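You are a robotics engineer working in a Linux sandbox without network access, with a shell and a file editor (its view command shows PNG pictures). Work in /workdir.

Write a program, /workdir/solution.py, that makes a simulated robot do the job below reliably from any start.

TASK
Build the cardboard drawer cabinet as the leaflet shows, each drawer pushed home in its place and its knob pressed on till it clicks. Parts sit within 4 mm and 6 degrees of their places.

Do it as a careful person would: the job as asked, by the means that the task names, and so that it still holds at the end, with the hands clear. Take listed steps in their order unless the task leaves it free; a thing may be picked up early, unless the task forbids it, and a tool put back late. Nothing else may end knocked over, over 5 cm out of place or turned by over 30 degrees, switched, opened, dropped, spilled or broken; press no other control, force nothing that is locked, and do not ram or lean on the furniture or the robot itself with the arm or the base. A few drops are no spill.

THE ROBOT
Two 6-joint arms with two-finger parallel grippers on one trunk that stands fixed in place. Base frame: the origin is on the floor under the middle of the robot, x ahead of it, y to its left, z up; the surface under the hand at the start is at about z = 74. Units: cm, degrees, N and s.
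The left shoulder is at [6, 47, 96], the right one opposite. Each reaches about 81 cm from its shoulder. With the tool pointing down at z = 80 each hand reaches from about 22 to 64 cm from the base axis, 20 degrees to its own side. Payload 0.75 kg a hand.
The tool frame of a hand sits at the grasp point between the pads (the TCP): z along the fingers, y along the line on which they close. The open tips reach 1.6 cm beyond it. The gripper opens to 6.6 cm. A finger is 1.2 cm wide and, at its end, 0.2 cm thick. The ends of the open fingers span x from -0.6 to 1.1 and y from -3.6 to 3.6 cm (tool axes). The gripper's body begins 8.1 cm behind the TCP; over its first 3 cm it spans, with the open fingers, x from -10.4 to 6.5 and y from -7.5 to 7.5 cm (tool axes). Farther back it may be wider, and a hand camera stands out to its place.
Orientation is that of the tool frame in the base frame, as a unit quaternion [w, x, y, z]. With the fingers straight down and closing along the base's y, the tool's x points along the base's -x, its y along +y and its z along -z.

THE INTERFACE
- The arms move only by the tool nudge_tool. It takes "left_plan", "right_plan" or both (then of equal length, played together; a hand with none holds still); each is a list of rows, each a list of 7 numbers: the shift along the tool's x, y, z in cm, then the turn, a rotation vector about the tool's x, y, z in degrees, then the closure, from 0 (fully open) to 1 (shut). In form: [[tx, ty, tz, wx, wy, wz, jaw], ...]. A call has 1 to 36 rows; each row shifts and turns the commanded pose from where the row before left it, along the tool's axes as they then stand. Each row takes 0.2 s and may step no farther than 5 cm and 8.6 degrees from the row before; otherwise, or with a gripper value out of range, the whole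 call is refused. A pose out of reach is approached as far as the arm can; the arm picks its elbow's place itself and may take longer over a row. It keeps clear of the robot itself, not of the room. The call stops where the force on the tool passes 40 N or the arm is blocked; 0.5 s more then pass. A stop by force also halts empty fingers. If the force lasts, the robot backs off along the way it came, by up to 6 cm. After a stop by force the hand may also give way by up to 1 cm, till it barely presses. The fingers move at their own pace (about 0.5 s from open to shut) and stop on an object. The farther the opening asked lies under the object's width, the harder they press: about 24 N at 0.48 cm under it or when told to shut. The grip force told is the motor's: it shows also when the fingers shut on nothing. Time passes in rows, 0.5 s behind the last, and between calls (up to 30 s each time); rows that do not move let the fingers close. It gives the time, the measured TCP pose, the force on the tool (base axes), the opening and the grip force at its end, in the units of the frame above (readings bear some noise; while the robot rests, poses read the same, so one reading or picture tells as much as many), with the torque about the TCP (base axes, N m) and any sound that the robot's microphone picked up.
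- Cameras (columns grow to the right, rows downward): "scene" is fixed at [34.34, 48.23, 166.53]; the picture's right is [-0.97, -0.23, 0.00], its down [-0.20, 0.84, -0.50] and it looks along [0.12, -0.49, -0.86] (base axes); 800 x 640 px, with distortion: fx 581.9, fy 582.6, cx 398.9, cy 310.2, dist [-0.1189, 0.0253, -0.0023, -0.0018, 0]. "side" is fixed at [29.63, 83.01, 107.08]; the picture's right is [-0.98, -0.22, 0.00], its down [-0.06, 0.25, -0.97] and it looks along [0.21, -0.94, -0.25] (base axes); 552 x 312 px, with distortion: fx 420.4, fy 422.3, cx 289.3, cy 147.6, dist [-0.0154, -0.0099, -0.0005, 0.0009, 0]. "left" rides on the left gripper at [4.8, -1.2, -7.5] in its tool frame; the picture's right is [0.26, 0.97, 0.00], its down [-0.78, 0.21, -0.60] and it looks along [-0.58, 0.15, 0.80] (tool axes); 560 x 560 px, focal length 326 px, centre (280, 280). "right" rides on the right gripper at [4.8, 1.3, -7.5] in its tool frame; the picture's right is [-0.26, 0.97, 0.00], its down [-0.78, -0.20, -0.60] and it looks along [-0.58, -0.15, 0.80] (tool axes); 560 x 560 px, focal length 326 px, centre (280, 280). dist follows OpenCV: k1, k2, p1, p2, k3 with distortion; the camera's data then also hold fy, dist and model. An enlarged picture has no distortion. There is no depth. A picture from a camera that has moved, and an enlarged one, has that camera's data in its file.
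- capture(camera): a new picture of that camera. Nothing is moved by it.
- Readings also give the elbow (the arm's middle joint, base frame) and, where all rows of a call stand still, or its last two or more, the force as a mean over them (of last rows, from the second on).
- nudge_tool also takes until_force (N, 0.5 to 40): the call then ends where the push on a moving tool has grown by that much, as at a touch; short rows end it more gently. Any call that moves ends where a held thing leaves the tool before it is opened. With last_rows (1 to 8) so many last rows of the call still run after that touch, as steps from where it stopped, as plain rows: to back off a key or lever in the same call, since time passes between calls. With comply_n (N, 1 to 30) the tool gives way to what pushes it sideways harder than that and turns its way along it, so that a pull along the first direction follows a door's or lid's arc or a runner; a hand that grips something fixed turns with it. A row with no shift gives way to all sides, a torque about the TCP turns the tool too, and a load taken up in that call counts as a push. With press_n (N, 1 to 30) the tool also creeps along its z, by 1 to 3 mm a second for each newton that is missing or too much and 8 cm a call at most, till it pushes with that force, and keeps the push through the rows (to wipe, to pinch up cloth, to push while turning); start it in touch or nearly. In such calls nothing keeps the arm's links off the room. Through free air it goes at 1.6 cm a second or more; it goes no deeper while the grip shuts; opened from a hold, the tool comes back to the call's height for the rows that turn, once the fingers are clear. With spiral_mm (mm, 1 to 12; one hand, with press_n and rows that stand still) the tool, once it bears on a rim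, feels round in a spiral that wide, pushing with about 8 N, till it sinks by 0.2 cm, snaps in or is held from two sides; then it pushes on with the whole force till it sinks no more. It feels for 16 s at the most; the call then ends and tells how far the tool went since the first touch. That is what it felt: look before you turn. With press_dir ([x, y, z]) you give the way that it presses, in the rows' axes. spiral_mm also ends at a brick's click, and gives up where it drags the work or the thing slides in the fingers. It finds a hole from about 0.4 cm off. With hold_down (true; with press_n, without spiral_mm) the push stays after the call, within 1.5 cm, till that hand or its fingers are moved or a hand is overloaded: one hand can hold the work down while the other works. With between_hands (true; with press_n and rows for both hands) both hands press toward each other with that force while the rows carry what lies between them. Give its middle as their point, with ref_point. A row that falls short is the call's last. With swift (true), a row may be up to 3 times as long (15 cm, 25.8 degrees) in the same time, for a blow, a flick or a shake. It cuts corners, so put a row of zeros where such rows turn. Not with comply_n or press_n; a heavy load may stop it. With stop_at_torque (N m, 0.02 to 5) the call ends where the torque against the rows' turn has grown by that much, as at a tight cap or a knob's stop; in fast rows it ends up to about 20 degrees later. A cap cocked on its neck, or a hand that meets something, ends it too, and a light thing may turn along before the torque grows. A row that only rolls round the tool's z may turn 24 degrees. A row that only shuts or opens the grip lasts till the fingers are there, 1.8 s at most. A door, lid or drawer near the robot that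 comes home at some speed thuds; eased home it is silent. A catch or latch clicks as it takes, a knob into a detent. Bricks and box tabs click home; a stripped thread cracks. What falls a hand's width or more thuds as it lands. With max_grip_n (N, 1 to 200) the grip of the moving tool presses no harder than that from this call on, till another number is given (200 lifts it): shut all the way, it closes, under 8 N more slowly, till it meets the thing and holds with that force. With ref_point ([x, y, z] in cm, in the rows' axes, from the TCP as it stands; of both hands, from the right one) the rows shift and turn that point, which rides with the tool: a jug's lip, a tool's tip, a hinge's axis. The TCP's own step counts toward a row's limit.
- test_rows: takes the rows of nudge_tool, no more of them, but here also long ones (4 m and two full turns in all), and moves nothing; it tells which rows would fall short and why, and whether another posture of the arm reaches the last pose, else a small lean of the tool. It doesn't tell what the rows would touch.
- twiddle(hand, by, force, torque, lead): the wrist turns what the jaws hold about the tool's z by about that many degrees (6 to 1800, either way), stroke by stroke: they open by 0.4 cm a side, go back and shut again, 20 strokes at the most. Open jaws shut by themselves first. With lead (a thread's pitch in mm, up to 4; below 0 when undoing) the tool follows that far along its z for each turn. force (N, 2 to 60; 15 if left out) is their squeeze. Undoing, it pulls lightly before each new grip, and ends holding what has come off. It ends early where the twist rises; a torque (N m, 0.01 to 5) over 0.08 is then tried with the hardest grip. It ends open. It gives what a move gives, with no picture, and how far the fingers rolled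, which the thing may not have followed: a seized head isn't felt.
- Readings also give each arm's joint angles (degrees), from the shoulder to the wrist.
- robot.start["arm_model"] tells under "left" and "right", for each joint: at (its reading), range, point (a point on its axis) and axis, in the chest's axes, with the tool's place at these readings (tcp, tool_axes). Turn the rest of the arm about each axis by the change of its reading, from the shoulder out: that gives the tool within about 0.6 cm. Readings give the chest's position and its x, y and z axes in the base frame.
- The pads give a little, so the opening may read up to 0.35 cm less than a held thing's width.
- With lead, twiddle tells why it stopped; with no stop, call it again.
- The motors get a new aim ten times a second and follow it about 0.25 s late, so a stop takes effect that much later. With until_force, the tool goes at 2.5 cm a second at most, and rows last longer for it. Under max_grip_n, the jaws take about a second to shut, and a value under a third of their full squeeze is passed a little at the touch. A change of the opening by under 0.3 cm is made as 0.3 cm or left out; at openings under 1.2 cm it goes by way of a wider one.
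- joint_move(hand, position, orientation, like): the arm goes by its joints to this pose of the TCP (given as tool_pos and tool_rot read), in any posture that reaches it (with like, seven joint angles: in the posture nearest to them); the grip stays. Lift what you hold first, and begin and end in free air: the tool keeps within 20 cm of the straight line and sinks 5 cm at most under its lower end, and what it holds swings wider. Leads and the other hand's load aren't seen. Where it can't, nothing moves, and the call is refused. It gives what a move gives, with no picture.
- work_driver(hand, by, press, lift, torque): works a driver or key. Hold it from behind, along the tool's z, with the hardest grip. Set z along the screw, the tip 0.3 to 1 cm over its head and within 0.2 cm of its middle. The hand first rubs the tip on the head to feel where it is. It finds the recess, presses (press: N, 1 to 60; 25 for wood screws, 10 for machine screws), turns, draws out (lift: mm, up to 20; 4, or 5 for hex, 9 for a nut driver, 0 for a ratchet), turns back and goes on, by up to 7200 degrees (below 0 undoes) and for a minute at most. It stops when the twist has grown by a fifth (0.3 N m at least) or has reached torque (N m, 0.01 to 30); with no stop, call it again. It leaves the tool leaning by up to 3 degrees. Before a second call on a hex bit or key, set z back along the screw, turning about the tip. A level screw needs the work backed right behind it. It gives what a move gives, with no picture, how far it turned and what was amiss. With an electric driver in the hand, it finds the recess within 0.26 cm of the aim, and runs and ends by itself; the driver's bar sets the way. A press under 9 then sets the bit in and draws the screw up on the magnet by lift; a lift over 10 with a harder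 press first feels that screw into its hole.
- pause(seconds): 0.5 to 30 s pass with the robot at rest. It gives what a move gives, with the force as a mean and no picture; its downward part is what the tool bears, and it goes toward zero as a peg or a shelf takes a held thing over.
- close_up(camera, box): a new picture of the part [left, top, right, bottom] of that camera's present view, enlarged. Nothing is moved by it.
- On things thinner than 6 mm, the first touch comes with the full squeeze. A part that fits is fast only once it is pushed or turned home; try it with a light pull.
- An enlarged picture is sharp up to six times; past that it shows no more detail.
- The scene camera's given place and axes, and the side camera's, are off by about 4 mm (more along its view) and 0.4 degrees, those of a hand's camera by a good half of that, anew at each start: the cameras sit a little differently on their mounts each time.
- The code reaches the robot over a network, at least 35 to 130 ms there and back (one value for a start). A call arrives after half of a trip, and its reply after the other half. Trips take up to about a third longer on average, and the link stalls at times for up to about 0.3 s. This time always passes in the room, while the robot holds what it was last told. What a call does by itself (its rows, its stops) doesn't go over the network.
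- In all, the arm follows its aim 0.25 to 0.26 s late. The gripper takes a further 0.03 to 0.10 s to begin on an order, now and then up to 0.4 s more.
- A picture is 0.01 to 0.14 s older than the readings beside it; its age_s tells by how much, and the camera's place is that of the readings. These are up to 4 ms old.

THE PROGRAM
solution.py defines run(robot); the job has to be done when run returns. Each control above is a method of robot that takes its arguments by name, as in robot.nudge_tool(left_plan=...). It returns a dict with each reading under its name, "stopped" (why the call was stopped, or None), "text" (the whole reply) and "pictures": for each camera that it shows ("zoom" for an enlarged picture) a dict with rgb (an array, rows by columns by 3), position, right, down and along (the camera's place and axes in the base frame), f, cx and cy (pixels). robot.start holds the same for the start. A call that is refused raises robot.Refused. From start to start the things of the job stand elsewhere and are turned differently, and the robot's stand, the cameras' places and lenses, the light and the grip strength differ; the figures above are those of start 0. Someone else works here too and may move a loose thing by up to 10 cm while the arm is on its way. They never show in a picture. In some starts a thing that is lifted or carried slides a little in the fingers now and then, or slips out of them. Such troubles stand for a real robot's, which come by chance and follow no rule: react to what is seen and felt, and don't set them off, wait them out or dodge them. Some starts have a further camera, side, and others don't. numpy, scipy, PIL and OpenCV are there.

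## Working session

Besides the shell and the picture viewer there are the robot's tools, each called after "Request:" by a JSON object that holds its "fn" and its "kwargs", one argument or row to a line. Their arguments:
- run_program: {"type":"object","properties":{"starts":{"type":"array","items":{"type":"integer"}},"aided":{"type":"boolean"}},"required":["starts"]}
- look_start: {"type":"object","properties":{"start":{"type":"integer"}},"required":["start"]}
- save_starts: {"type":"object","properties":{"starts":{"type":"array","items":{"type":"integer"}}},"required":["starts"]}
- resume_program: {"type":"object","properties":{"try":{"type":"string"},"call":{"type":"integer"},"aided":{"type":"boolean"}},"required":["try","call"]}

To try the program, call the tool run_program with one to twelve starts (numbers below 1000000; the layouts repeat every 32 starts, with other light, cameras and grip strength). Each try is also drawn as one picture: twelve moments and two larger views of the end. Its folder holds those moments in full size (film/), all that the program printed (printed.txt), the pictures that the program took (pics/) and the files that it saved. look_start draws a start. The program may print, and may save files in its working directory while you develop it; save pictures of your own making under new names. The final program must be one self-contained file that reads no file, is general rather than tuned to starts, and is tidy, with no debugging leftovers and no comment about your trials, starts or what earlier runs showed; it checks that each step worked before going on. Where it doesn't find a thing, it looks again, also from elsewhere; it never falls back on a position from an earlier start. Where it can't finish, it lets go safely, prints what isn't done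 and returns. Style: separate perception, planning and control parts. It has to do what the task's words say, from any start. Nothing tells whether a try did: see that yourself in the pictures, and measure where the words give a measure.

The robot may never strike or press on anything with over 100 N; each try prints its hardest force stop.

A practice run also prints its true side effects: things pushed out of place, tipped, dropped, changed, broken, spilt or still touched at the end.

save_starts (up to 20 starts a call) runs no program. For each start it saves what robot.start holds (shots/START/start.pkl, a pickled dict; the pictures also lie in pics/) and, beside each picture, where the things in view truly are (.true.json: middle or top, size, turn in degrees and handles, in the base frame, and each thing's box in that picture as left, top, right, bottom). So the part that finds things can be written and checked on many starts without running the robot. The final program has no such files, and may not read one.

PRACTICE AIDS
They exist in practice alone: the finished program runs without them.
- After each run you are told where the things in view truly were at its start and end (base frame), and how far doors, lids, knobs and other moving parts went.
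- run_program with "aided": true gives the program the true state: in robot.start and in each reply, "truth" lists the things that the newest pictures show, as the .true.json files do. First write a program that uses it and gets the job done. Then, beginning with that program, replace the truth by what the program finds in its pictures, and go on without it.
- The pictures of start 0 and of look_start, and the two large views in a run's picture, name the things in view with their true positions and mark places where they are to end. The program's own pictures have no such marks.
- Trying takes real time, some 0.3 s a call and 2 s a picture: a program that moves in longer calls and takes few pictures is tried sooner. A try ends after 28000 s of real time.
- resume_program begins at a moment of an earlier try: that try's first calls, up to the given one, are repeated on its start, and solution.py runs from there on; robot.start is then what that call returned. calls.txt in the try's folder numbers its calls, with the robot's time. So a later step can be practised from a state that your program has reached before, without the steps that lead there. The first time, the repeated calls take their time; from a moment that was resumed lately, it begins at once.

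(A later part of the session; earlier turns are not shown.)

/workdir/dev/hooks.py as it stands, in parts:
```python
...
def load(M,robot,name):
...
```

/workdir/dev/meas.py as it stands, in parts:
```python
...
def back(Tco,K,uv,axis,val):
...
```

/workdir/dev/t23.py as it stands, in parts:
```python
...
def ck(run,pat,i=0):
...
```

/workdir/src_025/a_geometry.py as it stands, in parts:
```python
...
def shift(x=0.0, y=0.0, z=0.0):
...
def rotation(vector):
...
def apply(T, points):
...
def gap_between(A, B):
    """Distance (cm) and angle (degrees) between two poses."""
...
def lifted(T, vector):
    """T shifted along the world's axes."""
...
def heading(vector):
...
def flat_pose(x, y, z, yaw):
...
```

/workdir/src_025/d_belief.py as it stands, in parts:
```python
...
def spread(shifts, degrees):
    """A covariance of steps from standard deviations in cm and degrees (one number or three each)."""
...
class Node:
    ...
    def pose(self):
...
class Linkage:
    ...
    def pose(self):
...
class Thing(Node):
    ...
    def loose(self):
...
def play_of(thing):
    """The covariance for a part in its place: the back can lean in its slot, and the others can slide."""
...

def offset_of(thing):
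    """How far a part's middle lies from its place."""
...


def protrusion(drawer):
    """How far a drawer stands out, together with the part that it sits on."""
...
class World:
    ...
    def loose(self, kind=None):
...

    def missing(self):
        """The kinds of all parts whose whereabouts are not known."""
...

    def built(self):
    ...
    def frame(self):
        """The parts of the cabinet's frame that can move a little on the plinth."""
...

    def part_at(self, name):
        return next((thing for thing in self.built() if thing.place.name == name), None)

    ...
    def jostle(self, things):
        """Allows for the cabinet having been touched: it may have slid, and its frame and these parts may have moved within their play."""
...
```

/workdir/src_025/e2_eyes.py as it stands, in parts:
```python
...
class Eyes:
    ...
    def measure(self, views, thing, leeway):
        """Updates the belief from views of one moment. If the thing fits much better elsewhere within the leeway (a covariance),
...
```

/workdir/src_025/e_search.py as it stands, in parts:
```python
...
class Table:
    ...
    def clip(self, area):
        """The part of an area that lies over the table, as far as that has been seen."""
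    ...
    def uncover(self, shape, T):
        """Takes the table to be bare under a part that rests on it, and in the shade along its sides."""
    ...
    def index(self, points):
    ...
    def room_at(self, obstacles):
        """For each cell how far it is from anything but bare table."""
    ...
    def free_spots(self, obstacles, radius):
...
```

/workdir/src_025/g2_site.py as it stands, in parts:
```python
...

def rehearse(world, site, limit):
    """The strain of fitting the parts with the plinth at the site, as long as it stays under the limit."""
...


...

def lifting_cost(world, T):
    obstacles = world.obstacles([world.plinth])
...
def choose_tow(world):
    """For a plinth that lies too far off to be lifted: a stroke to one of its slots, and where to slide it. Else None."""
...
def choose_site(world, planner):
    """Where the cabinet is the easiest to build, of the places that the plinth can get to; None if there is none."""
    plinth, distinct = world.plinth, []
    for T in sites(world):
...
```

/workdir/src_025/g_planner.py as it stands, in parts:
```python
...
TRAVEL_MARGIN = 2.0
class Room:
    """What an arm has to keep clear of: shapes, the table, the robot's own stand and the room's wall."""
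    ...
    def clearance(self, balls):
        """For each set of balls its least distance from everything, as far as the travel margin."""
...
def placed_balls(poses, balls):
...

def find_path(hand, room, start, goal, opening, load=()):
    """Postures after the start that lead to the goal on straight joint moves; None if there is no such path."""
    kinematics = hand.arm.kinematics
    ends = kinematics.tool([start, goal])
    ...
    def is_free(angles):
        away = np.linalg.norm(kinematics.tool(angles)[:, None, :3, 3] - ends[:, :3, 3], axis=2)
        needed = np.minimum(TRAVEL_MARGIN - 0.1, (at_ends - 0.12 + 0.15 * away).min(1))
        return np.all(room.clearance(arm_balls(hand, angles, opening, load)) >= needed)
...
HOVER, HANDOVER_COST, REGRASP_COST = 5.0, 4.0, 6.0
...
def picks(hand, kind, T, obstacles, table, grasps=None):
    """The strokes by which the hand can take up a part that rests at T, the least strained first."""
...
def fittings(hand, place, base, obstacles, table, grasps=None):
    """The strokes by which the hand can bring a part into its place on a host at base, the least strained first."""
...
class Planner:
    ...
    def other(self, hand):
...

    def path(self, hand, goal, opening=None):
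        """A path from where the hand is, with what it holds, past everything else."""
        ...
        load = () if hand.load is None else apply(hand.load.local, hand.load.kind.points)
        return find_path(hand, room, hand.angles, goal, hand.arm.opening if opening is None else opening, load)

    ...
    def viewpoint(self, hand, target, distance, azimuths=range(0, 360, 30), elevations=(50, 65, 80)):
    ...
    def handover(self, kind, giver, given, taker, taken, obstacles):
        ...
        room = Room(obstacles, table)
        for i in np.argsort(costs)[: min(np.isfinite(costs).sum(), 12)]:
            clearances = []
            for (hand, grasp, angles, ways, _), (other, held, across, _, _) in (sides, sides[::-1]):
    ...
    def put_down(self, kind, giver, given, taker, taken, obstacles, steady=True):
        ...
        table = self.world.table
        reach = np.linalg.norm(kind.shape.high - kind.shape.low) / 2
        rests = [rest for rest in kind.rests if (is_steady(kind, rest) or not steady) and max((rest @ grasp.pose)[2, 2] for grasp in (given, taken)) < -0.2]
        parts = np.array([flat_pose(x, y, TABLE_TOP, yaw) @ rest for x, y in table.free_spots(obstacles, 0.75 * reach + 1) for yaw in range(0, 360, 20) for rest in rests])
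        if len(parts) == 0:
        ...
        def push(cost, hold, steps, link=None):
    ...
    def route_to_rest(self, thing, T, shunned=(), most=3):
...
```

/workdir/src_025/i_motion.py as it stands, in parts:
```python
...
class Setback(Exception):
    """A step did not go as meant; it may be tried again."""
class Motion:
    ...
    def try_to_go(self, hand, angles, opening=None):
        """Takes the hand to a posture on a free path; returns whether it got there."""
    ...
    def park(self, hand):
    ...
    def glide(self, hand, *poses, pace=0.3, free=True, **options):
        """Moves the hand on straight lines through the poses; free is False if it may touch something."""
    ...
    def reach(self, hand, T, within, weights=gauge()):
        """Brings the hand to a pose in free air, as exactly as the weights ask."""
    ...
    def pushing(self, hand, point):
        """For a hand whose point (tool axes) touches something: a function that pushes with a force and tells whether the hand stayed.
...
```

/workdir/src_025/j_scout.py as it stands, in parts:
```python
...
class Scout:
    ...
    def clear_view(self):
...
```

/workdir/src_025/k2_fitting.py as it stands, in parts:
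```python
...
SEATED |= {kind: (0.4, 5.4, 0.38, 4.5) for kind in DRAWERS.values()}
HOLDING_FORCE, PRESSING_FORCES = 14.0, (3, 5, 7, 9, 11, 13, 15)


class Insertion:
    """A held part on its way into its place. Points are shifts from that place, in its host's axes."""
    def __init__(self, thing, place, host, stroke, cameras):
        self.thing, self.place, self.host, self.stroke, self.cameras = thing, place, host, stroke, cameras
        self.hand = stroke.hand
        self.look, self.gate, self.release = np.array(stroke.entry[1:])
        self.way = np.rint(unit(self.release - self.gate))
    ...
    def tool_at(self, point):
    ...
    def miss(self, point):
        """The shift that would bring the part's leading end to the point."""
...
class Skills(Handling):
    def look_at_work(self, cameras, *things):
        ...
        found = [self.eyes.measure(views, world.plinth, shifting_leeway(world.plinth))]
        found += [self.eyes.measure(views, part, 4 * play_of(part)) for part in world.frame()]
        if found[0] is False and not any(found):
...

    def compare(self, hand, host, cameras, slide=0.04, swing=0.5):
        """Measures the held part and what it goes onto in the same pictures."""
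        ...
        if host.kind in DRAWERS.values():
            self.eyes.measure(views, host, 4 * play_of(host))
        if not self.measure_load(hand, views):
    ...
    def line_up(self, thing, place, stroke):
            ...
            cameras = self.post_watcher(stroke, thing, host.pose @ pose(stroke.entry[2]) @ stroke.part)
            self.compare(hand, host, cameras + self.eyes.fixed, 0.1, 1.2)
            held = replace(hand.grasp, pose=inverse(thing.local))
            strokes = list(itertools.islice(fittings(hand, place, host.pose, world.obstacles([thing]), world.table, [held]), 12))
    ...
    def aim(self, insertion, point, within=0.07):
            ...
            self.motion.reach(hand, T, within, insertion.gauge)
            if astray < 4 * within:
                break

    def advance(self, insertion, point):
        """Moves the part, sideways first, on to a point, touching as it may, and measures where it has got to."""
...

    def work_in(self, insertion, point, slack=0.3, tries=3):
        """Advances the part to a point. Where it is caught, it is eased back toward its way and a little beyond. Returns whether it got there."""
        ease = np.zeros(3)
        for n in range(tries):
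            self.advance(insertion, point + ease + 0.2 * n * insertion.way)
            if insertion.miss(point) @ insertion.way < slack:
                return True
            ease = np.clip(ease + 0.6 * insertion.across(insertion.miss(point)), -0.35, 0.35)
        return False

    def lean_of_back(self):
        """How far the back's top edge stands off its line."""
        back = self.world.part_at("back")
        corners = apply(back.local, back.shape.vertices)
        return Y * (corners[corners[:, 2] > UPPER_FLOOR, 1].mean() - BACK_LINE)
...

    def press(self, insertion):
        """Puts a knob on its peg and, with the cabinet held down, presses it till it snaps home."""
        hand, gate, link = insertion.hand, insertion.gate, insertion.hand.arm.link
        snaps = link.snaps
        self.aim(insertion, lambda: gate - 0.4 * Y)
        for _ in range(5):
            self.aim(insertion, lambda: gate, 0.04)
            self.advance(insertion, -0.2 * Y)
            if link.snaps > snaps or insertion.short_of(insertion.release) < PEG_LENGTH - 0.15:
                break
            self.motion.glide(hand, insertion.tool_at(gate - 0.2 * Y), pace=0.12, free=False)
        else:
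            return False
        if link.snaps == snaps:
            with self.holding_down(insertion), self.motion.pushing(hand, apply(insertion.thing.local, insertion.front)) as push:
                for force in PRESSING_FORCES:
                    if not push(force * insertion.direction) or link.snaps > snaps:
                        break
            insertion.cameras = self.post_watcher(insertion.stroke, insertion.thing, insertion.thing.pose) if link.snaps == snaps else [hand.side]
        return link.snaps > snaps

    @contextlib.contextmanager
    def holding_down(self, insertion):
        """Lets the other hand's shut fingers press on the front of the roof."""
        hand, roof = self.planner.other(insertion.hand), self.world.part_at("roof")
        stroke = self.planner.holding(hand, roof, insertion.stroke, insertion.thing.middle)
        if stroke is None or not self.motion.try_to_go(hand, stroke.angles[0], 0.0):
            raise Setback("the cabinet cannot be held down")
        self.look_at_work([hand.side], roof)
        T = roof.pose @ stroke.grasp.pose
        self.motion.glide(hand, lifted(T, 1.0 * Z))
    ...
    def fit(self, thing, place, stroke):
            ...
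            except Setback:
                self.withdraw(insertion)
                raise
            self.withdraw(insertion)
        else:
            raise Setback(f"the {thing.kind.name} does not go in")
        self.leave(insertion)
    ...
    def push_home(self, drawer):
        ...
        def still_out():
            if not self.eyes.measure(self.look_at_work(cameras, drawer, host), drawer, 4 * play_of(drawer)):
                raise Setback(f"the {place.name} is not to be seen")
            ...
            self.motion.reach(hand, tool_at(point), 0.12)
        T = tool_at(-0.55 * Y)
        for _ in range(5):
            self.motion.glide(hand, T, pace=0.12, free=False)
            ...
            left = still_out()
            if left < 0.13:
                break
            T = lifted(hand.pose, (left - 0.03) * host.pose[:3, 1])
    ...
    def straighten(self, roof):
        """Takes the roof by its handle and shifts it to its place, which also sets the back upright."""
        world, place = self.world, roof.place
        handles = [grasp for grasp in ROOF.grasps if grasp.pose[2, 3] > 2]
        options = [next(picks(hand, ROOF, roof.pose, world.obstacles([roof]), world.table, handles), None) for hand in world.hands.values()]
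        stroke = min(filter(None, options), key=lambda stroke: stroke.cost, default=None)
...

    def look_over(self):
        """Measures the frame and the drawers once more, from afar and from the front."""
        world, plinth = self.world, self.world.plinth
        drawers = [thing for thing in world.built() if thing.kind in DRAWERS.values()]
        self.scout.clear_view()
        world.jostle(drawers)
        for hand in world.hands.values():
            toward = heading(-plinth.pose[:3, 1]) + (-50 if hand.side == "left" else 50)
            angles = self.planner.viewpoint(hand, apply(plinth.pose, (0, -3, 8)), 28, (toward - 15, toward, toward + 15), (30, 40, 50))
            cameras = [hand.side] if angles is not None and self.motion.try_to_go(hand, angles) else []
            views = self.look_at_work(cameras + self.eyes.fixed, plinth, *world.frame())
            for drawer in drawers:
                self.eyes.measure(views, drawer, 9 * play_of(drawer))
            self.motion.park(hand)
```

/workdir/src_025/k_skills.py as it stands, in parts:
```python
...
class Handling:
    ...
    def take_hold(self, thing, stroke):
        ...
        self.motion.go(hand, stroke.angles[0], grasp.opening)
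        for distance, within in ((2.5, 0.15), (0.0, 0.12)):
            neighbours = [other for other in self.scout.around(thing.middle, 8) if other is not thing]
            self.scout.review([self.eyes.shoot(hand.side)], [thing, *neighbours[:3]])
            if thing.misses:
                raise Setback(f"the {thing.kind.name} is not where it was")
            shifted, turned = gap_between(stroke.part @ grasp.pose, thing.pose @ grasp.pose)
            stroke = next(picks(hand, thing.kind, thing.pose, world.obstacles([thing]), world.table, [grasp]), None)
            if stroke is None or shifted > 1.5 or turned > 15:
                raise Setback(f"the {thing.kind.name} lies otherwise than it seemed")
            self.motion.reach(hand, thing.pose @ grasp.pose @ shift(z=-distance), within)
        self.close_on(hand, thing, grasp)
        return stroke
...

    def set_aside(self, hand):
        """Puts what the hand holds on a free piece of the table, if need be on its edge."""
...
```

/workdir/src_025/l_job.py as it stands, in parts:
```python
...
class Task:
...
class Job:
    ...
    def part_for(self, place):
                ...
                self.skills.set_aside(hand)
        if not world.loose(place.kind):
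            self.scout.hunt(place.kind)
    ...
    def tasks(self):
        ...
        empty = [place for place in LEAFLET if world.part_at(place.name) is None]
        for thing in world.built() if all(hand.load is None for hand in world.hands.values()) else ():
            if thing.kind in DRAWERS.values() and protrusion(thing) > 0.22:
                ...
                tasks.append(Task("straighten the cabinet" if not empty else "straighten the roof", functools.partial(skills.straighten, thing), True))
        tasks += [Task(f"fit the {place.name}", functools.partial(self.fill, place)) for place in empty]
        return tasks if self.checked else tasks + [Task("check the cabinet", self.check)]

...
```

```bash
cd /workdir; cat > /tmp/e1.py <<'EOF'
import sys; sys.path.insert(0,'dev'); from ed import *
# --- put_down footprint
sub('g_planner.py','''        for i in np.argsort(costs)[: min(np.isfinite(costs).sum(), 12)]:
            strokes = [next(picks(''','''        room, body = Room(obstacles, None), np.pad(kind.points, ((0, 0), (0, 1)))
        roomy = (i for i in np.argsort(costs)[: np.isfinite(costs).sum()] if room.clearance(placed_balls(parts[i : i + 1], body))[0] > 1.2)
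        for i in itertools.islice(roomy, 12):
            strokes = [next(picks(''')
# --- find_path
sub('g_planner.py','def find_path(hand, room, start, goal, opening, load=()):','def find_path(hand, room, start, goal, opening, load, margin):')
sub('g_planner.py','''"""Postures after the start that lead to the goal on straight joint moves; None if there is no such path."""''',
 '''"""Postures after the start that lead to the goal on straight joint moves; None if there is no such path.
    It keeps the margin from everything, except near ends that have less."""''')
sub('g_planner.py','needed = np.minimum(TRAVEL_MARGIN - 0.1, (at_ends - 0.12 + 0.15 * away).min(1))','needed = np.minimum(margin, (at_ends - 0.25 + 0.09 * margin * np.maximum(away - 1.5, 0)).min(1))')
sub('g_planner.py','''        return find_path(hand, room, hand.angles, goal, hand.arm.opening if opening is None else opening, load)''',
'''        paths = (find_path(hand, room, hand.angles, goal, opening, load, margin) for margin in (TRAVEL_MARGIN - 0.1, 0.8))
        return next(filter(None, paths), None)''')
sub('g_planner.py','def path(self, hand, goal, opening=None):','def path(self, hand, goal, opening):')
# --- take_hold backs off
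cut('k_skills.py','            if thing.misses:\n                raise Setback(f"the {thing.kind.name} is not where it was")','            self.motion.reach(hand, thing.pose @ grasp.pose @ shift(z=-distance), within)\n        self.close_on(hand',
'''            shifted, turned = gap_between(stroke.part @ grasp.pose, thing.pose @ grasp.pose)
            stroke = next(picks(hand, thing.kind, thing.pose, world.obstacles([thing]), world.table, [grasp]), None)
            if thing.misses or stroke is None or shifted > 1.5 or turned > 15:
                self.back_off(hand, HOVER - before)
                raise Setback(f"the {thing.kind.name} does not lie as it seemed to")
''')
sub('k_skills.py','for distance, within in ((2.5, 0.15), (0.0, 0.12)):\n            neighbours','for before, distance, within in ((HOVER - 0.1, 2.5, 0.15), (2.5, 0.0, 0.12)):\n            neighbours')
# --- racking
sub('d_belief.py','''def offset_of(thing):''','''def leeway_of(thing):
    """How far a part may have been pushed in its place; the deck and the roof give way with the back."""
    return 4 * play_of(thing) + spread((0, 0.7 * (thing.kind in (DECK, ROOF)), 0), 0)


def offset_of(thing):''')
sub('d_belief.py','''    def part_at(self, name):''','''    def landmarks(self):
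        """Points that move if the cabinet is shoved or racked."""
        corners = apply(self.plinth.pose, np.array([10 * X, -10 * X]))
        return np.vstack([corners, *(thing.middle for thing in self.frame() if thing.kind is not BACK)])

    def racking(self):
        """How far the roof lies off its place."""
        roof = self.part_at("roof")
        return 0.0 if roof is None else np.linalg.norm(offset_of(roof)[:2])

    def part_at(self, name):''')
sub('k2_fitting.py','self.eyes.measure(views, part, 4 * play_of(part)) for part in world.frame()]','self.eyes.measure(views, part, leeway_of(part)) for part in world.frame()]')
sub('k2_fitting.py','self.eyes.measure(views, host, 4 * play_of(host))','self.eyes.measure(views, host, leeway_of(host))')
sub('k2_fitting.py','drawer, 4 * play_of(drawer)):','drawer, leeway_of(drawer)):')
sub('k2_fitting.py','''    def compare(self, hand, host''','''    def has_given_way(self, landmarks):
        return np.linalg.norm(self.world.landmarks() - landmarks, axis=1).max() > 0.55

    def compare(self, hand, host''')
cut('k2_fitting.py','    def work_in(','    def lean_of_back','''    def work_in(self, insertion, point, slack=0.3, tries=3):
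        """Advances the part to a point. Where it is caught, it is eased back toward its way and a little beyond.
        Returns whether it got there without shoving the cabinet."""
        ease = np.zeros(3)
        for n in range(tries):
            self.advance(insertion, point + ease + 0.2 * n * insertion.way)
            if self.has_given_way(insertion.landmarks):
                break
            if insertion.miss(point) @ insertion.way < slack:
                return True
            ease = np.clip(ease + 0.6 * insertion.across(insertion.miss(point)), -0.35, 0.35)
        return False

''')
sub('k2_fitting.py','''            if astray < 4 * within:
                break
''','''            if astray < 4 * within:
                break
        insertion.landmarks = self.world.landmarks()
''')
sub('k2_fitting.py','        self.hand = stroke.hand\n','        self.hand, self.landmarks = stroke.hand, None\n')
# --- line_up re-checks the way round
sub('k2_fitting.py','''            self.compare(hand, host, cameras + self.eyes.fixed, 0.1, 1.2)
''','''            thing.certain = thing.kind not in (DECK, ROOF, *DRAWERS.values())
            self.compare(hand, host, cameras + self.eyes.fixed, 0.1, 1.2)
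            thing.certain = True
''')
# --- knob
cut('k2_fitting.py','    def press(self, insertion):','    @contextlib.contextmanager\n    def holding_down','''    def press(self, insertion):
        """With the cabinet held down, feels for the peg with a knob and presses it on."""
        gate = insertion.gate
        self.aim(insertion, lambda: gate - 0.4 * Y)
        self.aim(insertion, lambda: gate, 0.04)
        with self.holding_down(insertion):
            if any(self.try_peg(insertion, spot) for spot in FEELING_SPOTS):
                return True
        insertion.cameras = self.post_watcher(insertion.stroke, insertion.thing, insertion.thing.pose)
        return False

    def try_peg(self, insertion, spot):
        """Offers the knob to the peg a little off the line; if it goes on, presses it till it snaps home. Returns whether it did."""
        hand, link = insertion.hand, insertion.hand.arm.link
        snaps = link.snaps
        self.motion.reach(hand, insertion.tool_at(insertion.gate + spot), 0.04, insertion.gauge)
        self.advance(insertion, spot - 0.25 * Y)
        if link.snaps == snaps and insertion.short_of(insertion.release) < PEG_LENGTH - 0.15:
            with self.motion.pushing(hand, apply(insertion.thing.local, insertion.front)) as push:
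                for force in PRESSING_FORCES:
                    if not push(force * insertion.direction) or link.snaps > snaps:
                        break
        if link.snaps == snaps:
            self.motion.glide(hand, lifted(hand.pose, (insertion.miss(insertion.gate) @ Y - 0.1) * insertion.direction), pace=0.12, free=False)
        return link.snaps > snaps

''')
sub('k2_fitting.py','''        self.look_at_work([hand.side], roof)
        T = roof.pose''','''        insertion.cameras = [insertion.hand.side, hand.side]
        self.look_at_work([hand.side], roof)
        T = roof.pose''')
sub('k2_fitting.py','HOLDING_FORCE, PRESSING_FORCES = 14.0, (3, 5, 7, 9, 11, 13, 15)\n','''HOLDING_FORCE, PRESSING_FORCES = 14.0, (3, 5, 7, 9, 11, 13, 15)
FEELING_SPOTS = [0.08 * math.sqrt(n) * rotation(Y * n * 137.5 * DEG) @ X for n in range(16)]
MOST_RACKING = 0.9
''')
sub('k2_fitting.py','''            self.withdraw(insertion)
        else:
            raise Setback(f"the {thing.kind.name} does not go in")''','''            self.withdraw(insertion)
            if self.world.racking() > MOST_RACKING:
                raise Setback(f"the {thing.kind.name} racks the cabinet")
        else:
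            raise Setback(f"the {thing.kind.name} does not go in")''')
sub('k2_fitting.py','''        T = tool_at(-0.55 * Y)
''','''        T, landmarks = tool_at(-0.55 * Y), world.landmarks()
''')
sub('k2_fitting.py','            if left < 0.13:\n','            if left < 0.13 or self.has_given_way(landmarks):\n')
sub('k2_fitting.py','''        world, place = self.world, roof.place
''','''        world, place = self.world, roof.place
        self.empty_hands()
''')
sub('k_skills.py','''    def set_aside(self, hand):''','''    def empty_hands(self, but=None):
        for hand in self.world.hands.values():
            if hand.load is not None and hand.load.kind is not but:
                self.set_aside(hand)

    def set_aside(self, hand):''')
cut('l_job.py','        for hand in world.hands.values():\n            if hand.load is not None and hand.load.kind is place.kind','        if not world.loose(place.kind)','''        self.skills.empty_hands(but=place.kind)
        if world.held():
            return world.held()[0]
''')
sub('d_belief.py','''    def missing(self):''','''    def held(self):
        return [hand.load for hand in self.hands.values() if hand.load is not None]

    def missing(self):''')
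cut('l_job.py','        for thing in world.built() if all(','        tasks += [Task(f"fit the','''        for thing in () if world.held() else world.built():
            if thing.kind in DRAWERS.values() and protrusion(thing) > 0.22:
                tasks.append(Task(f"push the {thing.place.name} home", functools.partial(skills.push_home, thing), True))
        allowed = MOST_RACKING if world.held() else 0.25 if not empty else 0.35 if empty[0].kind is DRAWERS["blue"] else 0.55
        if world.racking() > allowed:
            name = f"straighten the cabinet for the {empty[0].name}" if empty else "straighten the cabinet"
            tasks.insert(len(tasks) * (world.racking() < 0.55), Task(name, functools.partial(skills.straighten, world.part_at("roof")), True))
''')
sub('l_job.py','[Task("check the cabinet", self.check)]','[Task("check the cabinet", self.check, True)]')
cut('k2_fitting.py','    def look_over(self):',None,'''    def look_over(self):
        """Measures the frame and the drawers once more, from afar and from the front."""
        world, plinth = self.world, self.world.plinth
        drawers = [thing for thing in world.built() if thing.kind in DRAWERS.values()]
        unseen = world.frame() + drawers
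        self.scout.clear_view()
        world.jostle(drawers)
        for hand in world.hands.values():
            toward = heading(-plinth.pose[:3, 1]) + (-50 if hand.side == "left" else 50)
            angles = self.planner.viewpoint(hand, apply(plinth.pose, (0, -3, 8)), 28, (toward - 15, toward, toward + 15), (30, 40, 50))
            cameras = [hand.side] if angles is not None and self.motion.try_to_go(hand, angles) else []
            views = self.look_at_work(cameras + self.eyes.fixed, plinth, *world.frame())
            found = {thing: self.eyes.measure(views, thing, 2 * leeway_of(thing)) for thing in world.frame() + drawers}
            unseen = [thing for thing in unseen if found[thing] is False]
            self.motion.park(hand)
        if unseen:
            raise Setback(f"the {unseen[0].place.name} is not in its place")
''')
# --- sites
cut('g2_site.py','def rehearse(','def lifting_cost','''def awkwardness(site):
    """How far a site is from lying between the arms with the cabinet's front toward the robot, where they push straight."""
    turned = (heading(site[:3, 0]) + 92 + 180) % 360 - 180
    return ((site[0, 3] - 50) / 3.5) ** 2 + ((site[1, 3] + 5) / 6) ** 2 + (turned / 10) ** 2


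def first_holds(world):
    """For the parts that are hard to pass on, and each hand: the grasps by which it can take them up."""
    things = [thing for thing in world.loose() if thing.kind in (BACK, DECK, ROOF)]
    return {(thing.kind, hand): [stroke.grasp for stroke in picks(hand, thing.kind, thing.pose, world.obstacles([thing]), world.table)]
            for thing in things for hand in world.hands.values()}


def rehearse(world, site, holds, limit):
    """The strain of fitting the parts with the plinth at the site, as long as it stays under the limit."""
    total = awkwardness(site)
    waiting = [thing for thing in world.things if thing is not world.plinth]
    for n in sorted(range(len(LEAFLET)), key=lambda n: LEAFLET[n].kind not in DRAWERS.values()):
        if total > limit:
            break
        place, later = LEAFLET[n], [other.kind for other in LEAFLET[n + 1 :]]
        obstacles = [(PLINTH.shape, site)] + [(other.kind.shape, site @ other.host_pose @ other.pose) for other in LEAFLET[:n]]
        obstacles += [(thing.kind.shape, thing.pose) for thing in waiting if thing.kind in later]
        hands = sorted(world.hands.values(), key=lambda hand: (hand.side == "left") != (place.kind in (WALL, BACK, ROOF)))
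        direct = [(hand, holds[place.kind, hand], 0.0) for hand in hands if holds.get((place.kind, hand))]
        cost = math.inf
        for hand, grasps, extra in direct + [(hand, None, 6.0 if direct else 3.0 * (hand is hands[1])) for hand in hands]:
            if cost > extra + 1:
                stroke = next(fittings(hand, place, site @ place.host_pose, obstacles, world.table, grasps), None)
                cost = cost if stroke is None else min(cost, stroke.cost + extra)
        total += cost
    return total if total <= limit else math.inf


def sites(world):
    """Distinct poses of the plinth on bare table, the least awkward first."""
    table = world.table
    table.uncover(PLINTH.shape, world.plinth.pose)
    room = table.room_at(world.obstacles([world.plinth]))
    ranked, distinct = [], []
    for x, y, yaw in itertools.product(np.arange(44, 59, 2.0), np.arange(-18, 9, 1.0), range(230, 311, 5)):
        T = flat_pose(x, y, TABLE_TOP, yaw)
        margin = room[table.index(apply(T, PLINTH.points))].min()
        if margin > 0.6:
            ranked.append((awkwardness(T) + max(2.5 - margin, 0), T))
    for _, T in sorted(ranked, key=lambda entry: entry[0]):
        if len(distinct) < 40 and not any(distance < 2.5 and angle < 8 for distance, angle in (gap_between(T, other) for other in distinct)):
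            distinct.append(T)
    return distinct


''')
cut('g2_site.py','    plinth, distinct = world.plinth, []',None,'''    plinth, holds, candidates = world.plinth, first_holds(world), sites(world)
    best, lowest = plinth.pose, rehearse(world, plinth.pose, holds, 150) - 3 if plinth.loose else math.inf
    for steps, tried, enough in ((1, 12, 0), (3, 3, 30), (1, 40, 45), (3, 12, 60)):
        for T in candidates[:tried] if lowest > enough else ():
            cost = rehearse(world, T, holds, min(lowest, 150))
            route = planner.route_to_rest(plinth, T, most=steps) if cost < lowest else None
            cost += math.inf if route is None else sum(2 + 0.3 * step.cost for step in route[1:])
            best, lowest = (T, cost) if cost < lowest else (best, lowest)
    return best if lowest < math.inf else None
''')
EOF
python /tmp/e1.py; grep -n "planner.path\|find_path" src/*.py; cat dev/t23.py
```

```text
src/g_planner.py:92:def find_path(hand, room, start, goal, opening, load, margin):
src/g_planner.py:280:        paths = (find_path(hand, room, hand.angles, goal, opening, load, margin) for margin in (TRAVEL_MARGIN - 0.1, 0.8))
src/i_motion.py:38:            path = self.planner.path(hand, angles, max(hand.arm.opening, opening or 0))
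import sys,glob,time,math
sys.path.insert(0,'/workdir/dev'); sys.path.insert(0,'/workdir/src')
import l_job as M, numpy as np, hooks, cv2
class R: pass
def ck(run,pat,i=0):
    fs=sorted(glob.glob('/workdir/runs/%s/ck_%s*.pkl'%(run,pat)),key=lambda s:int(s.split('_')[-1][:-4]))
    return hooks.load(M,R(),fs[i])[0]
if __name__=='__main__':
  for run,pat in [a.split(':') for a in sys.argv[1:]]:
    job=ck(run,pat); w=job.world; P=w.plinth
    S=M.sites(w); d=[]
    for T in S:
        if len(d)<40 and not any(a<2.5 and b<12 for a,b in (M.gap_between(T,o) for o in d)): d.append(T)
    print(run,'at',P.pose[:2,3],round(M.heading(P.pose[:3,0])),'cost %.0f'%M.rehearse(w,P.pose,200),len(S),len(d))
    for T in d[:9]:
        r=job.planner.route_to_rest(P,T,most=1)
        print('   ',T[:2,3],round(M.heading(T[:3,0])),'%.0f'%M.rehearse(w,T,200),hooks.describe(r))
    im=np.repeat((w.table.bare*200).astype(np.uint8)[...,None],3,2)
    for t in w.things: im[w.table.footprint(t.shape,t.pose),2]=255; im[w.table.footprint(t.shape,t.pose),1]=0
    cv2.imwrite('v/tab_%s.png'%run,cv2.resize(im[::-1,::-1],None,fx=2,fy=2,interpolation=0))
```

```bash
cd /workdir; cat > dev/t24.py <<'EOF'
import sys; sys.path.insert(0,'/workdir/dev')
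from t23 import *
for run in sys.argv[1:]:
    try: job=ck(run,'set_out_plinth',-1 if run.endswith(('start2','start21')) else 0)
    except Exception as e: print(run,e); continue
    w=job.world; P=w.plinth; t=time.time(); T=M.choose_site(w,job.planner); t=time.time()-t
    f=lambda T:'(%.0f,%.0f,%.0f) awk %.1f cost %.0f'%(*T[:2,3],M.heading(T[:3,0]),M.awkwardness(T),M.rehearse(w,T,M.first_holds(w),300))
    r=None if T is None or T is P.pose else job.planner.route_to_rest(P,T)
    print(run[4:],'from',f(P.pose),'->',None if T is None else f(T),'steps',r and len(r),'%.0fs'%t,flush=True)
EOF
OMP_NUM_THREADS=1 python dev/t24.py $(ls runs | grep ^025_ | head -6) > /tmp/a.txt 2>&1 & OMP_NUM_THREADS=1 python dev/t24.py $(ls runs | grep ^025_ | tail -6) > /tmp/b.txt 2>&1; wait; cat /tmp/a.txt /tmp/b.txt
```

```text
start10 from (54,-11,-64) awk 9.7 cost inf -> (48,-5,-90) awk 0.4 cost 22 steps 2 3s
start11 from (53,-11,-137) awk 22.5 cost 60 -> (48,-5,-90) awk 0.4 cost 22 steps 2 4s
start13 from (54,-2,-111) awk 5.2 cost 40 -> (48,-3,-100) awk 1.1 cost 21 steps 2 3s
start18 from (58,-7,-152) awk 41.0 cost inf -> None steps None 19s
start2 from (56,-3,150) awk 142.5 cost inf -> (48,-2,-90) awk 0.6 cost 20 steps 3 7s
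start21 from (54,-10,45) awk 190.2 cost inf -> None steps None 19s
start25 from (54,-11,-141) awk 26.6 cost 73 -> (54,-11,-141) awk 26.6 cost 73 steps None 19s
start27 from (55,-6,16) awk 119.9 cost inf -> None steps None 18s
start4 from (53,-8,156) awk 126.4 cost inf -> (50,-7,-90) awk 0.2 cost 27 steps 3 6s
start6 from (60,-3,-93) awk 8.0 cost inf -> None steps None 17s
start8 from (53,-3,40) awk 173.7 cost inf -> (48,-3,-90) awk 0.5 cost 21 steps 3 5s
start9 from (52,-4,119) awk 221.9 cost inf -> (50,-2,-90) awk 0.3 cost 21 steps 3 8s
```

```bash
cd /workdir; python - <<'EOF'
s=open('dev/t24.py').read()
s=s.replace("w=job.world; P=w.plinth; t=","w=job.world; P=w.plinth; print('   lift %.1f'%M.lifting_cost(w,P.pose),end=' '); tow=M.choose_tow(w)\n    if tow: P.local=tow[1]; print('towed, lift %.1f'%M.lifting_cost(w,P.pose),end=' ')\n    t=")
open('dev/t24.py','w').write(s)
EOF
OMP_NUM_THREADS=1 python dev/t24.py 025_start18 025_start21 025_start25 > /tmp/a.txt 2>&1 & OMP_NUM_THREADS=1 python dev/t24.py 025_start27 025_start6 > /tmp/b.txt 2>&1; wait; cat /tmp/a.txt /tmp/b.txt; grep -n "route\|tow\|SETB\|^==" runs/025_start25/log.txt | head -8 | cut -c1-200
```

```text
   lift 20.0 towed, lift 0.7 start18 from (50,-2,-152) awk 35.7 cost 88 -> (50,-1,-90) awk 0.5 cost 26 steps 2 4s
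   lift 20.0 towed, lift 0.1 start21 from (46,-14,45) awk 191.5 cost inf -> (50,-5,-90) awk 0.0 cost 24 steps 2 3s
   lift 20.0 towed, lift 0.6 start25 from (49,-14,-141) awk 26.6 cost 63 -> (48,-5,-90) awk 0.4 cost 22 steps 2 3s
   lift 20.0 towed, lift 0.3 start27 from (48,-10,16) awk 118.8 cost inf -> (48,-3,-90) awk 0.5 cost 21 steps 2 3s
   lift 20.0 towed, lift 0.6 start6 from (55,-11,-93) awk 3.3 cost 43 -> (48,-2,-90) awk 0.6 cost 20 steps 2 3s
1:== find parts t=0 call=0 real=0
130:== set out plinth t=102 call=43 real=957
131: tow plinth   t=102 call=43 real=959
141:  route pick r w1.49 tilt20 c1.0 | fit r w1.49 tilt20 c0.8 0.1s
142:  route pick r w1.49 tilt20 c1.0 | fit r w1.49 tilt20 c0.8 0.1s
143:  route pick r w1.49 tilt20 c1.1 | fit r w1.49 tilt19 c0.2 0.1s
144:  route pick r w1.49 tilt30 c1.6 | fit r w1.49 tilt29 c1.2 0.1s
145:  route pick r w1.49 tilt20 c1.1 | fit r w1.49 tilt19 c0.2 0.1s
```

```bash
cd /workdir; sed -n '/^class Table/,$p' src/e_search.py
```

```text
class Table:
    """A map of where the table's top is known to be bare."""

    CELL, CORNER, SIZE = 0.5, np.array([10.0, -80.0]), (140, 300)

    def __init__(self):
        self.cells = np.moveaxis(np.indices(self.SIZE), 0, -1) * self.CELL + self.CORNER
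        self.bare = np.zeros(self.SIZE, bool)
        self.right = -60.0

    def take(self, views):
        """Marks what the views show of the table's own colour."""
        for view in views:
            points = apply(inverse(view.pose), np.pad(self.cells, ((0, 0), (0, 0), (0, 1)), constant_values=TABLE_TOP))
            pixels = view.project(points).astype(np.float32)
            seen = is_teal(cv2.remap(view.level(0), pixels, None, cv2.INTER_LINEAR)) & view.inside(pixels) & (points[..., 2] > 5)
            self.bare |= ndimage.binary_opening(seen, iterations=2)
        self.right = min(self.right, self.cells[0, self.bare.sum(0) > 20, 1].min(initial=0))

    def clip(self, area):
        """The part of an area that lies over the table, as far as that has been seen."""
        xs, ys = self.cells[self.bare.sum(1) > 20, 0, 0], self.cells[0, self.bare.sum(0) > 8, 1]
        return np.clip(area, (xs[0] - 1, ys[0] - 1), (xs[-1] + 1, ys[-1] + 1)) if len(xs) and len(ys) else area

    def uncover(self, shape, T):
        """Takes the table to be bare under a part that rests on it, and in the shade along its sides."""
        under = self.footprint(shape, T)
        self.bare |= ndimage.binary_dilation(under, iterations=5) & ndimage.binary_closing(self.bare | under, iterations=4)

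    def index(self, points):
        return tuple(np.clip(np.rint((points[..., :2] - self.CORNER) / self.CELL).astype(int), 0, np.array(self.SIZE) - 1).T)

    def is_bare(self, points):
        return self.bare[self.index(points)]

    def footprint(self, shape, T):
        mask = np.zeros(self.SIZE, np.uint8)
        cv2.fillConvexPoly(mask, cv2.convexHull(np.column_stack(self.index(apply(T, shape.vertices))[::-1]).astype(np.int32)), 1)
        return mask > 0

    def room_at(self, obstacles):
        """For each cell how far it is from anything but bare table."""
        free = self.bare.copy()
        for shape, T in obstacles:
            free &= ~self.footprint(shape, T)
        return ndimage.distance_transform_edt(free) * self.CELL

    def free_spots(self, obstacles, radius):
        room = self.room_at(obstacles)
        good = (room > radius) & (self.cells[..., 0] < 62) & (np.abs(self.cells[..., 1]) < 55)
        spots = []
        for spot in self.cells[good][np.argsort(-room[good], kind="stable")]:
            if all(np.linalg.norm(spot - other) > 6 for other in spots):
                spots.append(spot)
        return spots[:14]


GOOD_SUPPORT, GOOD_COLOUR, FEWEST_POINTS = 0.3, 0.3, 20


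def colour_miss(seen, paints):
    """How deep in shade a paint would be to look as bright as the seen tone, and by how many spreads its hue then differs."""
    shade = np.log(paints.mean(-1) / np.maximum(np.exp(seen[..., 0]) - 12, 4))
    wanted = shaded(paints, shade)[..., 1:]
    scatter = 0.05 + 0.04 * shade.clip(0, 1) + 0.07 * np.linalg.norm(wanted, axis=-1)
    return shade, np.linalg.norm(seen[..., 1:] - wanted, axis=-1) / scatter, scatter


def likeness(seen, paints):
    """From 0 to 1, how well tones agree with paints in any light or shade. Deep shade between brown parts makes any of them browner."""
    shade, miss, _ = colour_miss(seen, paints)
    browned = (shade > 1.2) & (paints[..., 0] > 1.2 * paints[..., 2]) & (seen[..., 1:] > tone(paints)[..., 1:]).all(-1)
    bell = np.exp(-0.5 * ((miss / 1.8) ** 2 + (np.minimum(shade + 0.45, 0) / 0.25) ** 2 + (np.maximum(shade - 1.9, 0) / 0.4) ** 2))
    return np.maximum(bell, 0.6 * browned)


def in_the_way(shape, T, bodies):
    """Those of the bodies (camera axes) that may show in front of, behind or beside the shape."""
    def cone(shape, T):
        middle = apply(T, shape.middle)
        return unit(middle), math.asin(shape.radius / np.linalg.norm(middle)) if shape.radius < np.linalg.norm(middle) else math.pi

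    axis, width = cone(shape, T)
    cones = [cone(*body) for body in bodies]
    return [body for body, (other, angle) in zip(bodies, cones) if math.acos(np.clip(axis @ other, -1, 1)) < width + angle + 0.03]


def colour_agreement(view, shape, T, blockers):
    """How well the picture has the shape's paints where the shape would show; the worst paint counts."""
    corners = view.project(apply(T, shape.vertices))
    low, high = corners.min(0).clip(0, view.size - 1), corners.max(0).clip(0, view.size - 1)
    pixels = np.stack(np.meshgrid(*np.linspace(low, high, 32).T), axis=-1).reshape(-1, 2)
    rays, back = view.rays(pixels), inverse(T)
    reach, plane = shape.cast(back[:3, 3], rays @ back[:3, :3].T)
    shows = np.flatnonzero(np.isfinite(reach) & shape.plain[plane])
    shows = shows[~hidden(rays[shows] * reach[shows, None], blockers)]
    if len(shows) < 8:
        return 0.5
    paints = shape.paints[plane[shows]]
    agreement = likeness(view.level(0)[tuple(pixels[shows].astype(int).T[::-1])], paints)
    _, group, sizes = np.unique(paints[:, 1], return_inverse=True, return_counts=True)
    return float(1 - ((sizes - np.bincount(group, agreement)) / np.maximum(sizes, 25)).max())
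```

```bash
cd /workdir; python - <<'EOF'
import sys; sys.path.insert(0,'dev'); from ed import *
cut('g_planner.py','        room, body = Room(obstacles, None)','        for i in itertools.islice(roomy','''        roomy = (i for i in np.argsort(costs)[: np.isfinite(costs).sum()] if room[table.index(apply(parts[i], kind.points))].min() > 1.2)
''')
sub('g_planner.py','''        reach = np.linalg.norm(kind.shape.high - kind.shape.low) / 2
''','''        room, reach = table.room_at(obstacles), np.linalg.norm(kind.shape.high - kind.shape.low) / 2
''')
sub('g_planner.py','table.free_spots(obstacles, 0.75 * reach + 1)','table.free_spots(room > 0.6 * reach + 1, room)')
sub('e_search.py','''    def free_spots(self, obstacles, radius):
        room = self.room_at(obstacles)
        good = (room > radius) & (''','''    def free_spots(self, wide_enough, room):
        """A few spots within reach that are well apart, the roomiest first."""
        good = wide_enough & (''')
sub('g_planner.py','table.free_spots(room > 0.6 * reach + 1, room)','table.free_spots(room, 0.6 * reach + 1)')
sub('e_search.py','def free_spots(self, wide_enough, room):','def free_spots(self, room, radius):')
sub('e_search.py','good = wide_enough & (','good = (room > radius) & (')
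EOF
grep -n free_spots src/*.py | cut -c1-80; cat solution.py; cat > solution.py <<'EOF'
import sys
sys.path.insert(0,'/workdir/dev'); sys.path.insert(0,'/workdir/src')
import hooks, l_job as M
def run(robot):
    hooks.run(M,robot,resume='/workdir/runs/025_start6/ck_green_knob_1003.pkl',advances=40)
EOF
OMP_NUM_THREADS=1 python dev/t24.py 025_start8 025_start2 025_start9 025_start4
```

```text
src/e_search.py:59:    def free_spots(self, room, radius):
src/g_planner.py:391:        parts = np.array([flat_pose(x, y, TABLE_TOP, yaw) @
import sys
sys.path[:0]=['/workdir/src','/workdir/dev']
import l_job as M, hooks
def run(robot):
    hooks.run(M,robot,advances=30)
   lift 1.6 start8 from (53,-3,40) awk 173.7 cost inf -> (48,-3,-90) awk 0.5 cost 21 steps 3 4s
   lift 1.1 start2 from (56,-3,150) awk 142.5 cost inf -> (48,-2,-90) awk 0.6 cost 20 steps 3 13s
   lift 0.4 start9 from (52,-4,119) awk 221.9 cost inf -> (50,-2,-90) awk 0.3 cost 21 steps 3 9s
   lift 0.3 start4 from (53,-8,156) awk 126.4 cost inf -> (50,-7,-90) awk 0.2 cost 27 steps 3 6s
```

Request:
{"fn": "resume_program", "kwargs": {
  "try": "025_start6",
  "call": 1003,
  "aided": true
}}

```text
start 6: the program ran to its end; ended at 2735 s after 870 calls; force stops 0; side effects: none; picture: runs/026_start6/film.png
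truly, at the start (base frame, cm): cabinet plinth middle [59.8, -3.3, 75.7], turned -93.0 degrees; cabinet wall middle [53.2, 35.8, 77.4], turned -89.0 degrees; cabinet wall middle [53.3, 31.9, 77.4], turned -89.0 degrees; cabinet wall middle [53.4, 28.0, 77.4], turned -89.0 degrees; cabinet wall middle [53.4, 24.1, 77.4], turned -89.0 degrees; cabinet wall middle [53.5, 20.2, 77.4], turned -89.0 degrees; cabinet wall middle [53.6, 16.3, 77.4], turned -89.0 degrees; cabinet wall middle [53.7, 12.4, 77.4], turned -89.0 degrees; cabinet back middle [63.4, 24.3, 80.5], turned -89.0 degrees; cabinet deck middle [61.8, -41.3, 75.8], turned 87.0 degrees; cabinet roof middle [40.3, 23.9, 76.3], turned -89.0 degrees; wide blue drawer middle [48.9, -42.5, 79.1], turned -89.0 degrees; wide green drawer middle [48.6, -30.5, 79.1], turned -89.0 degrees; narrow red drawer middle [40.8, -36.6, 79.1], turned -89.0 degrees; narrow yellow drawer middle [40.9, -45.8, 79.1], turned -89.0 degrees; narrow white drawer middle [40.6, -27.4, 79.1], turned -89.0 degrees
truly, at the end (base frame, cm): cabinet plinth middle [48.5, -3.9, 75.7], turned -92.0 degrees; cabinet wall middle [47.8, -13.3, 85.0], turned -92.0 degrees; cabinet wall middle [48.0, -6.9, 85.0], turned -92.0 degrees; cabinet wall middle [48.3, -0.5, 85.0], turned -92.0 degrees; cabinet wall middle [48.5, 5.9, 85.0], turned -92.0 degrees; cabinet wall middle [47.7, -13.5, 78.8], turned 88.0 degrees; cabinet wall middle [48.1, -3.9, 78.8], turned -92.0 degrees; cabinet wall middle [48.5, 5.7, 78.8], turned -92.0 degrees; cabinet back middle [53.1, -4.0, 81.9], turned -92.0 degrees; cabinet deck middle [47.9, -3.8, 82.1], turned -92.0 degrees; cabinet roof middle [48.7, -3.6, 88.8], turned -93.0 degrees; wide blue drawer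 middle [47.6, 1.1, 78.6], turned -93.0 degrees; wide green drawer middle [47.2, -8.5, 78.6], turned -93.0 degrees; narrow red drawer middle [47.8, 2.7, 84.8], turned -92.0 degrees; narrow yellow drawer middle [47.5, -3.7, 84.8], turned -92.0 degrees; narrow white drawer middle [47.2, -10.1, 84.8], turned -93.0 degrees
Could not fit the green knob this time: the knob has slipped out of the right hand
Could not push the green drawer home this time: the left arm finds no way out
Could not fit the red knob this time: the cabinet cannot be held down
Could not fit the red knob this time: the cabinet cannot be held down
Could not fit the white knob this time: there is no way to move the knob
Could not fit the white knob this time: there is no way to move the knob
Could not fit the white knob this time: there is no way to move the knob
Could not fit the white knob this time: there is no way to move the knob
Could not fit the white knob this time: there is no way to move the knob
Could not fit the white knob this time: there is no way to move the knob
```

```bash
cd /workdir; grep -v "^   #\|settle" runs/026_start6/log.txt | cut -c1-190 | grep -v "TRUTH" | head -75
```

```text
== green knob t=0 call=1003 real=0
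  route pick r w1.72 tilt45 c1.1F | fit r w1.72 tilt46 c1.3 0.8s
  route pick r w1.72 tilt45 c1.1F | fit r w1.72 tilt46 c1.3 0.5s
 pick knob  t=0 call=1003 real=1
  close_on right knob  t=1485 call=1013 real=24
    shut 1.63 of 1.72 off [ 0.15  0.   -0.01]
  route fit r w1.72 tilt44 c1.0 0.3s
 fit knob green knob  t=1488 call=1016 real=32
  post_watcher  knob  t=1495 call=1017 real=44
    watcher ['left', 'right'] [38. 13. 92.]
      surprise 36
      surprise 34
      surprise 30
      surprise 26
    bear left lead [-0.   0.8  0.6  0.   0.3 -0. ] moved [-0.03 -0.12 -0.04] turned [-0.  -0.3  0. ] F [0.2, 0.1, 7.7]
    bear left lead [ 0.   2.   1.6  0.   0.8 -0. ] moved [-0.05 -0.01 -0.11] turned [0.2 0.  0. ] F [-3.0, 3.3, 16.5]
   advance from [ 0.01 -1.1  -0.02  0.  ] call=1051
      surprise 31
      surprise 27
   advanced to [-0.59 -0.71  0.25  0.  ] turn [-0.5  1.1 -0.8] short 0.73 asked [ 0.   -0.25  0.  ]
   advance from [-0.06 -1.14 -0.05  0.  ] call=1062
      surprise 28
   advanced to [-0.5  -0.71 -0.09  0.  ] turn [-0.   0.4 -0.5] short 0.72 asked [-0.06 -0.25 -0.05]
   advance from [-0.01 -1.13  0.16  0.  ] call=1072
      surprise 28
   advanced to [-0.42 -0.74  0.    0.  ] turn [ 0.1 -0.4 -0.5] short 0.74 asked [ 0.01 -0.25  0.11]
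   advance from [ 0.05 -1.05 -0.12  0.  ] call=1078
   advanced to [-0.29 -0.75 -0.12  0.  ] turn [-0.7  0.  -0.1] short 0.76 asked [ 0.08 -0.25 -0.11]
   advance from [-0.23 -1.07  0.07  0.  ] call=1089
   advanced to [-0.52 -0.75 -0.16  0.  ] turn [-0.7  0.4 -0.1] short 0.77 asked [-0.16 -0.25  0.03]
   advance from [ 0.16 -1.01  0.08  0.  ] call=1098
   advanced to [-0.06 -0.65  0.11  0.  ] turn [-1.2  2.7 -0.7] short 0.70 asked [ 0.15 -0.25  0.1 ]
   advance from [ 0.11 -0.74 -0.09  0.  ] call=1110
   advanced to [-0.12 -0.63 -0.13  0.  ] turn [-2.   5.2 -0.3] short 0.72 asked [-0.05 -0.25 -0.19]
   t=1615 right   right hand out of reach, approached as far as the arm can: row 1 (row 1: the arm would meet the other arm; short by 0.6 cm and 1.0 degrees)
   advance from [-0.56 -1.56  0.02  0.  ] call=1117
   t=1616 right   right hand out of reach, approached as far as the arm can: row 3 (row 3: the arm would meet the other arm; short by 0.8 cm and 1.0 degrees)
   advanced to [-0.51 -1.38 -0.    0.  ] turn [-4.9 -1.1  1.2] short 1.45 asked [-0.1  -0.25  0.19]
   t=1621 right   right hand out of reach, approached as far as the arm can: row 1 (row 1: the arm would meet the other arm; short by 0.4 cm and 1.0 degrees)
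   t=1622 right   right hand out of reach, approached as far as the arm can: row 1 (row 1: the arm would meet the other arm; short by 0.5 cm and 4.0 degrees)
   advance from [-0.3  -1.33  0.09  0.  ] call=1124
   t=1624 right   right hand out of reach, approached as far as the arm can: row 9 (row 9: the arm would meet the other arm; short by 0.4 cm and 0.0 degrees)
      surprise 28
   advanced to [-0.47 -1.33  0.1   0.  ] turn [-6.7  1.8  2.4] short 1.44 asked [ 0.21 -0.25 -0.08]
   t=1629 right   right hand out of reach, approached as far as the arm can: row 1 (row 1: the arm would meet the other arm; short by 0.3 cm and 2.0 degrees)
   advance from [-0.3  -1.28  0.21  0.  ] call=1130
   t=1632 right   right hand out of reach, approached as far as the arm can: row 12 (row 12: the arm would meet the other arm; short by 0.4 cm and 0.0 degrees)
   advanced to [-0.47 -1.29  0.24  0.  ] turn [-6.9  3.1  3.2] short 1.41 asked [-0.22 -0.25 -0.09]
   t=1637 right   right hand out of reach, approached as far as the arm can: row 1 (row 1: the arm would meet the other arm; short by 1.6 cm and 2.0 degrees)
   t=1638 right   right hand out of reach, approached as far as the arm can: row 2 (row 2: the arm would meet the other arm; short by 0.2 cm and 4.0 degrees)
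   advance from [-0.3  -1.26  0.35  0.  ] call=1137
      surprise 27
   advanced to [-0.02 -0.89 -0.34  0.  ] turn [-6.6  4.6  3.1] short 1.02 asked [ 0.11 -0.25  0.23]
   advance from [ 0.05 -1.65 -0.47  0.  ] call=1149
   advanced to [ 0.19 -1.06 -0.76  0.  ] turn [-7.3  5.3  3.3] short 1.21 asked [ 0.08 -0.25 -0.25]
   advance from [-0.29 -2.09 -0.28  0.  ] call=1161
      surprise 33
   advanced to [-0.37 -1.44 -0.44  0.  ] turn [-8.3  3.8  4.3] short 1.58 asked [-0.24 -0.25  0.14]
   advance from [ 0.11 -2.3  -0.07  0.  ] call=1173
      surprise 39
      surprise 27
   advanced to [ 0.16 -1.55 -0.57  0.  ] turn [-7.4  3.6  4.5] short 1.68 asked [ 0.28 -0.25  0.06]
   advance from [-0.07 -2.4  -0.45  0.  ] call=1185
      surprise 46
      surprise 35
   advanced to [-0.03 -1.57 -0.96  0.  ] turn [-7.3  3.3  3.8] short 1.70 asked [-0.17 -0.25 -0.25]
   advance from [-0.3  -2.66 -0.02  0.  ] call=1197
   advanced to [-0.1  -1.69 -0.36  0.  ] turn [-6.9  3.1  5.2] short 1.81 asked [-0.04 -0.25  0.31]
    bear left lead [0. 0. 0. 0. 0. 0.] moved [0.11 0.01 0.04] turned [ 0.3 -0.2  0.2] F [-1.1, 1.4, 0.4]
  post_watcher  knob  t=1754 call=1204 real=1035
    watcher ['left', 'right'] [28. 13. 86.]
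    bear left lead [ 0.   0.8  0.6 -0.   0.3 -0. ] moved [ 0.01 -0.04 -0.05] turned [ 0.3  0.3 -0.1] F [-5.8, 7.5, 7.4]
    bear left lead [-0.   2.   1.6 -0.   0.8 -0. ] moved [-0.03 -0.08 -0.09] turned [0.2 0.1 0. ] F [1.0, -0.6, 19.4]
   advance from [-0.15 -2.45 -0.25  0.  ] call=1256
      surprise 51
```

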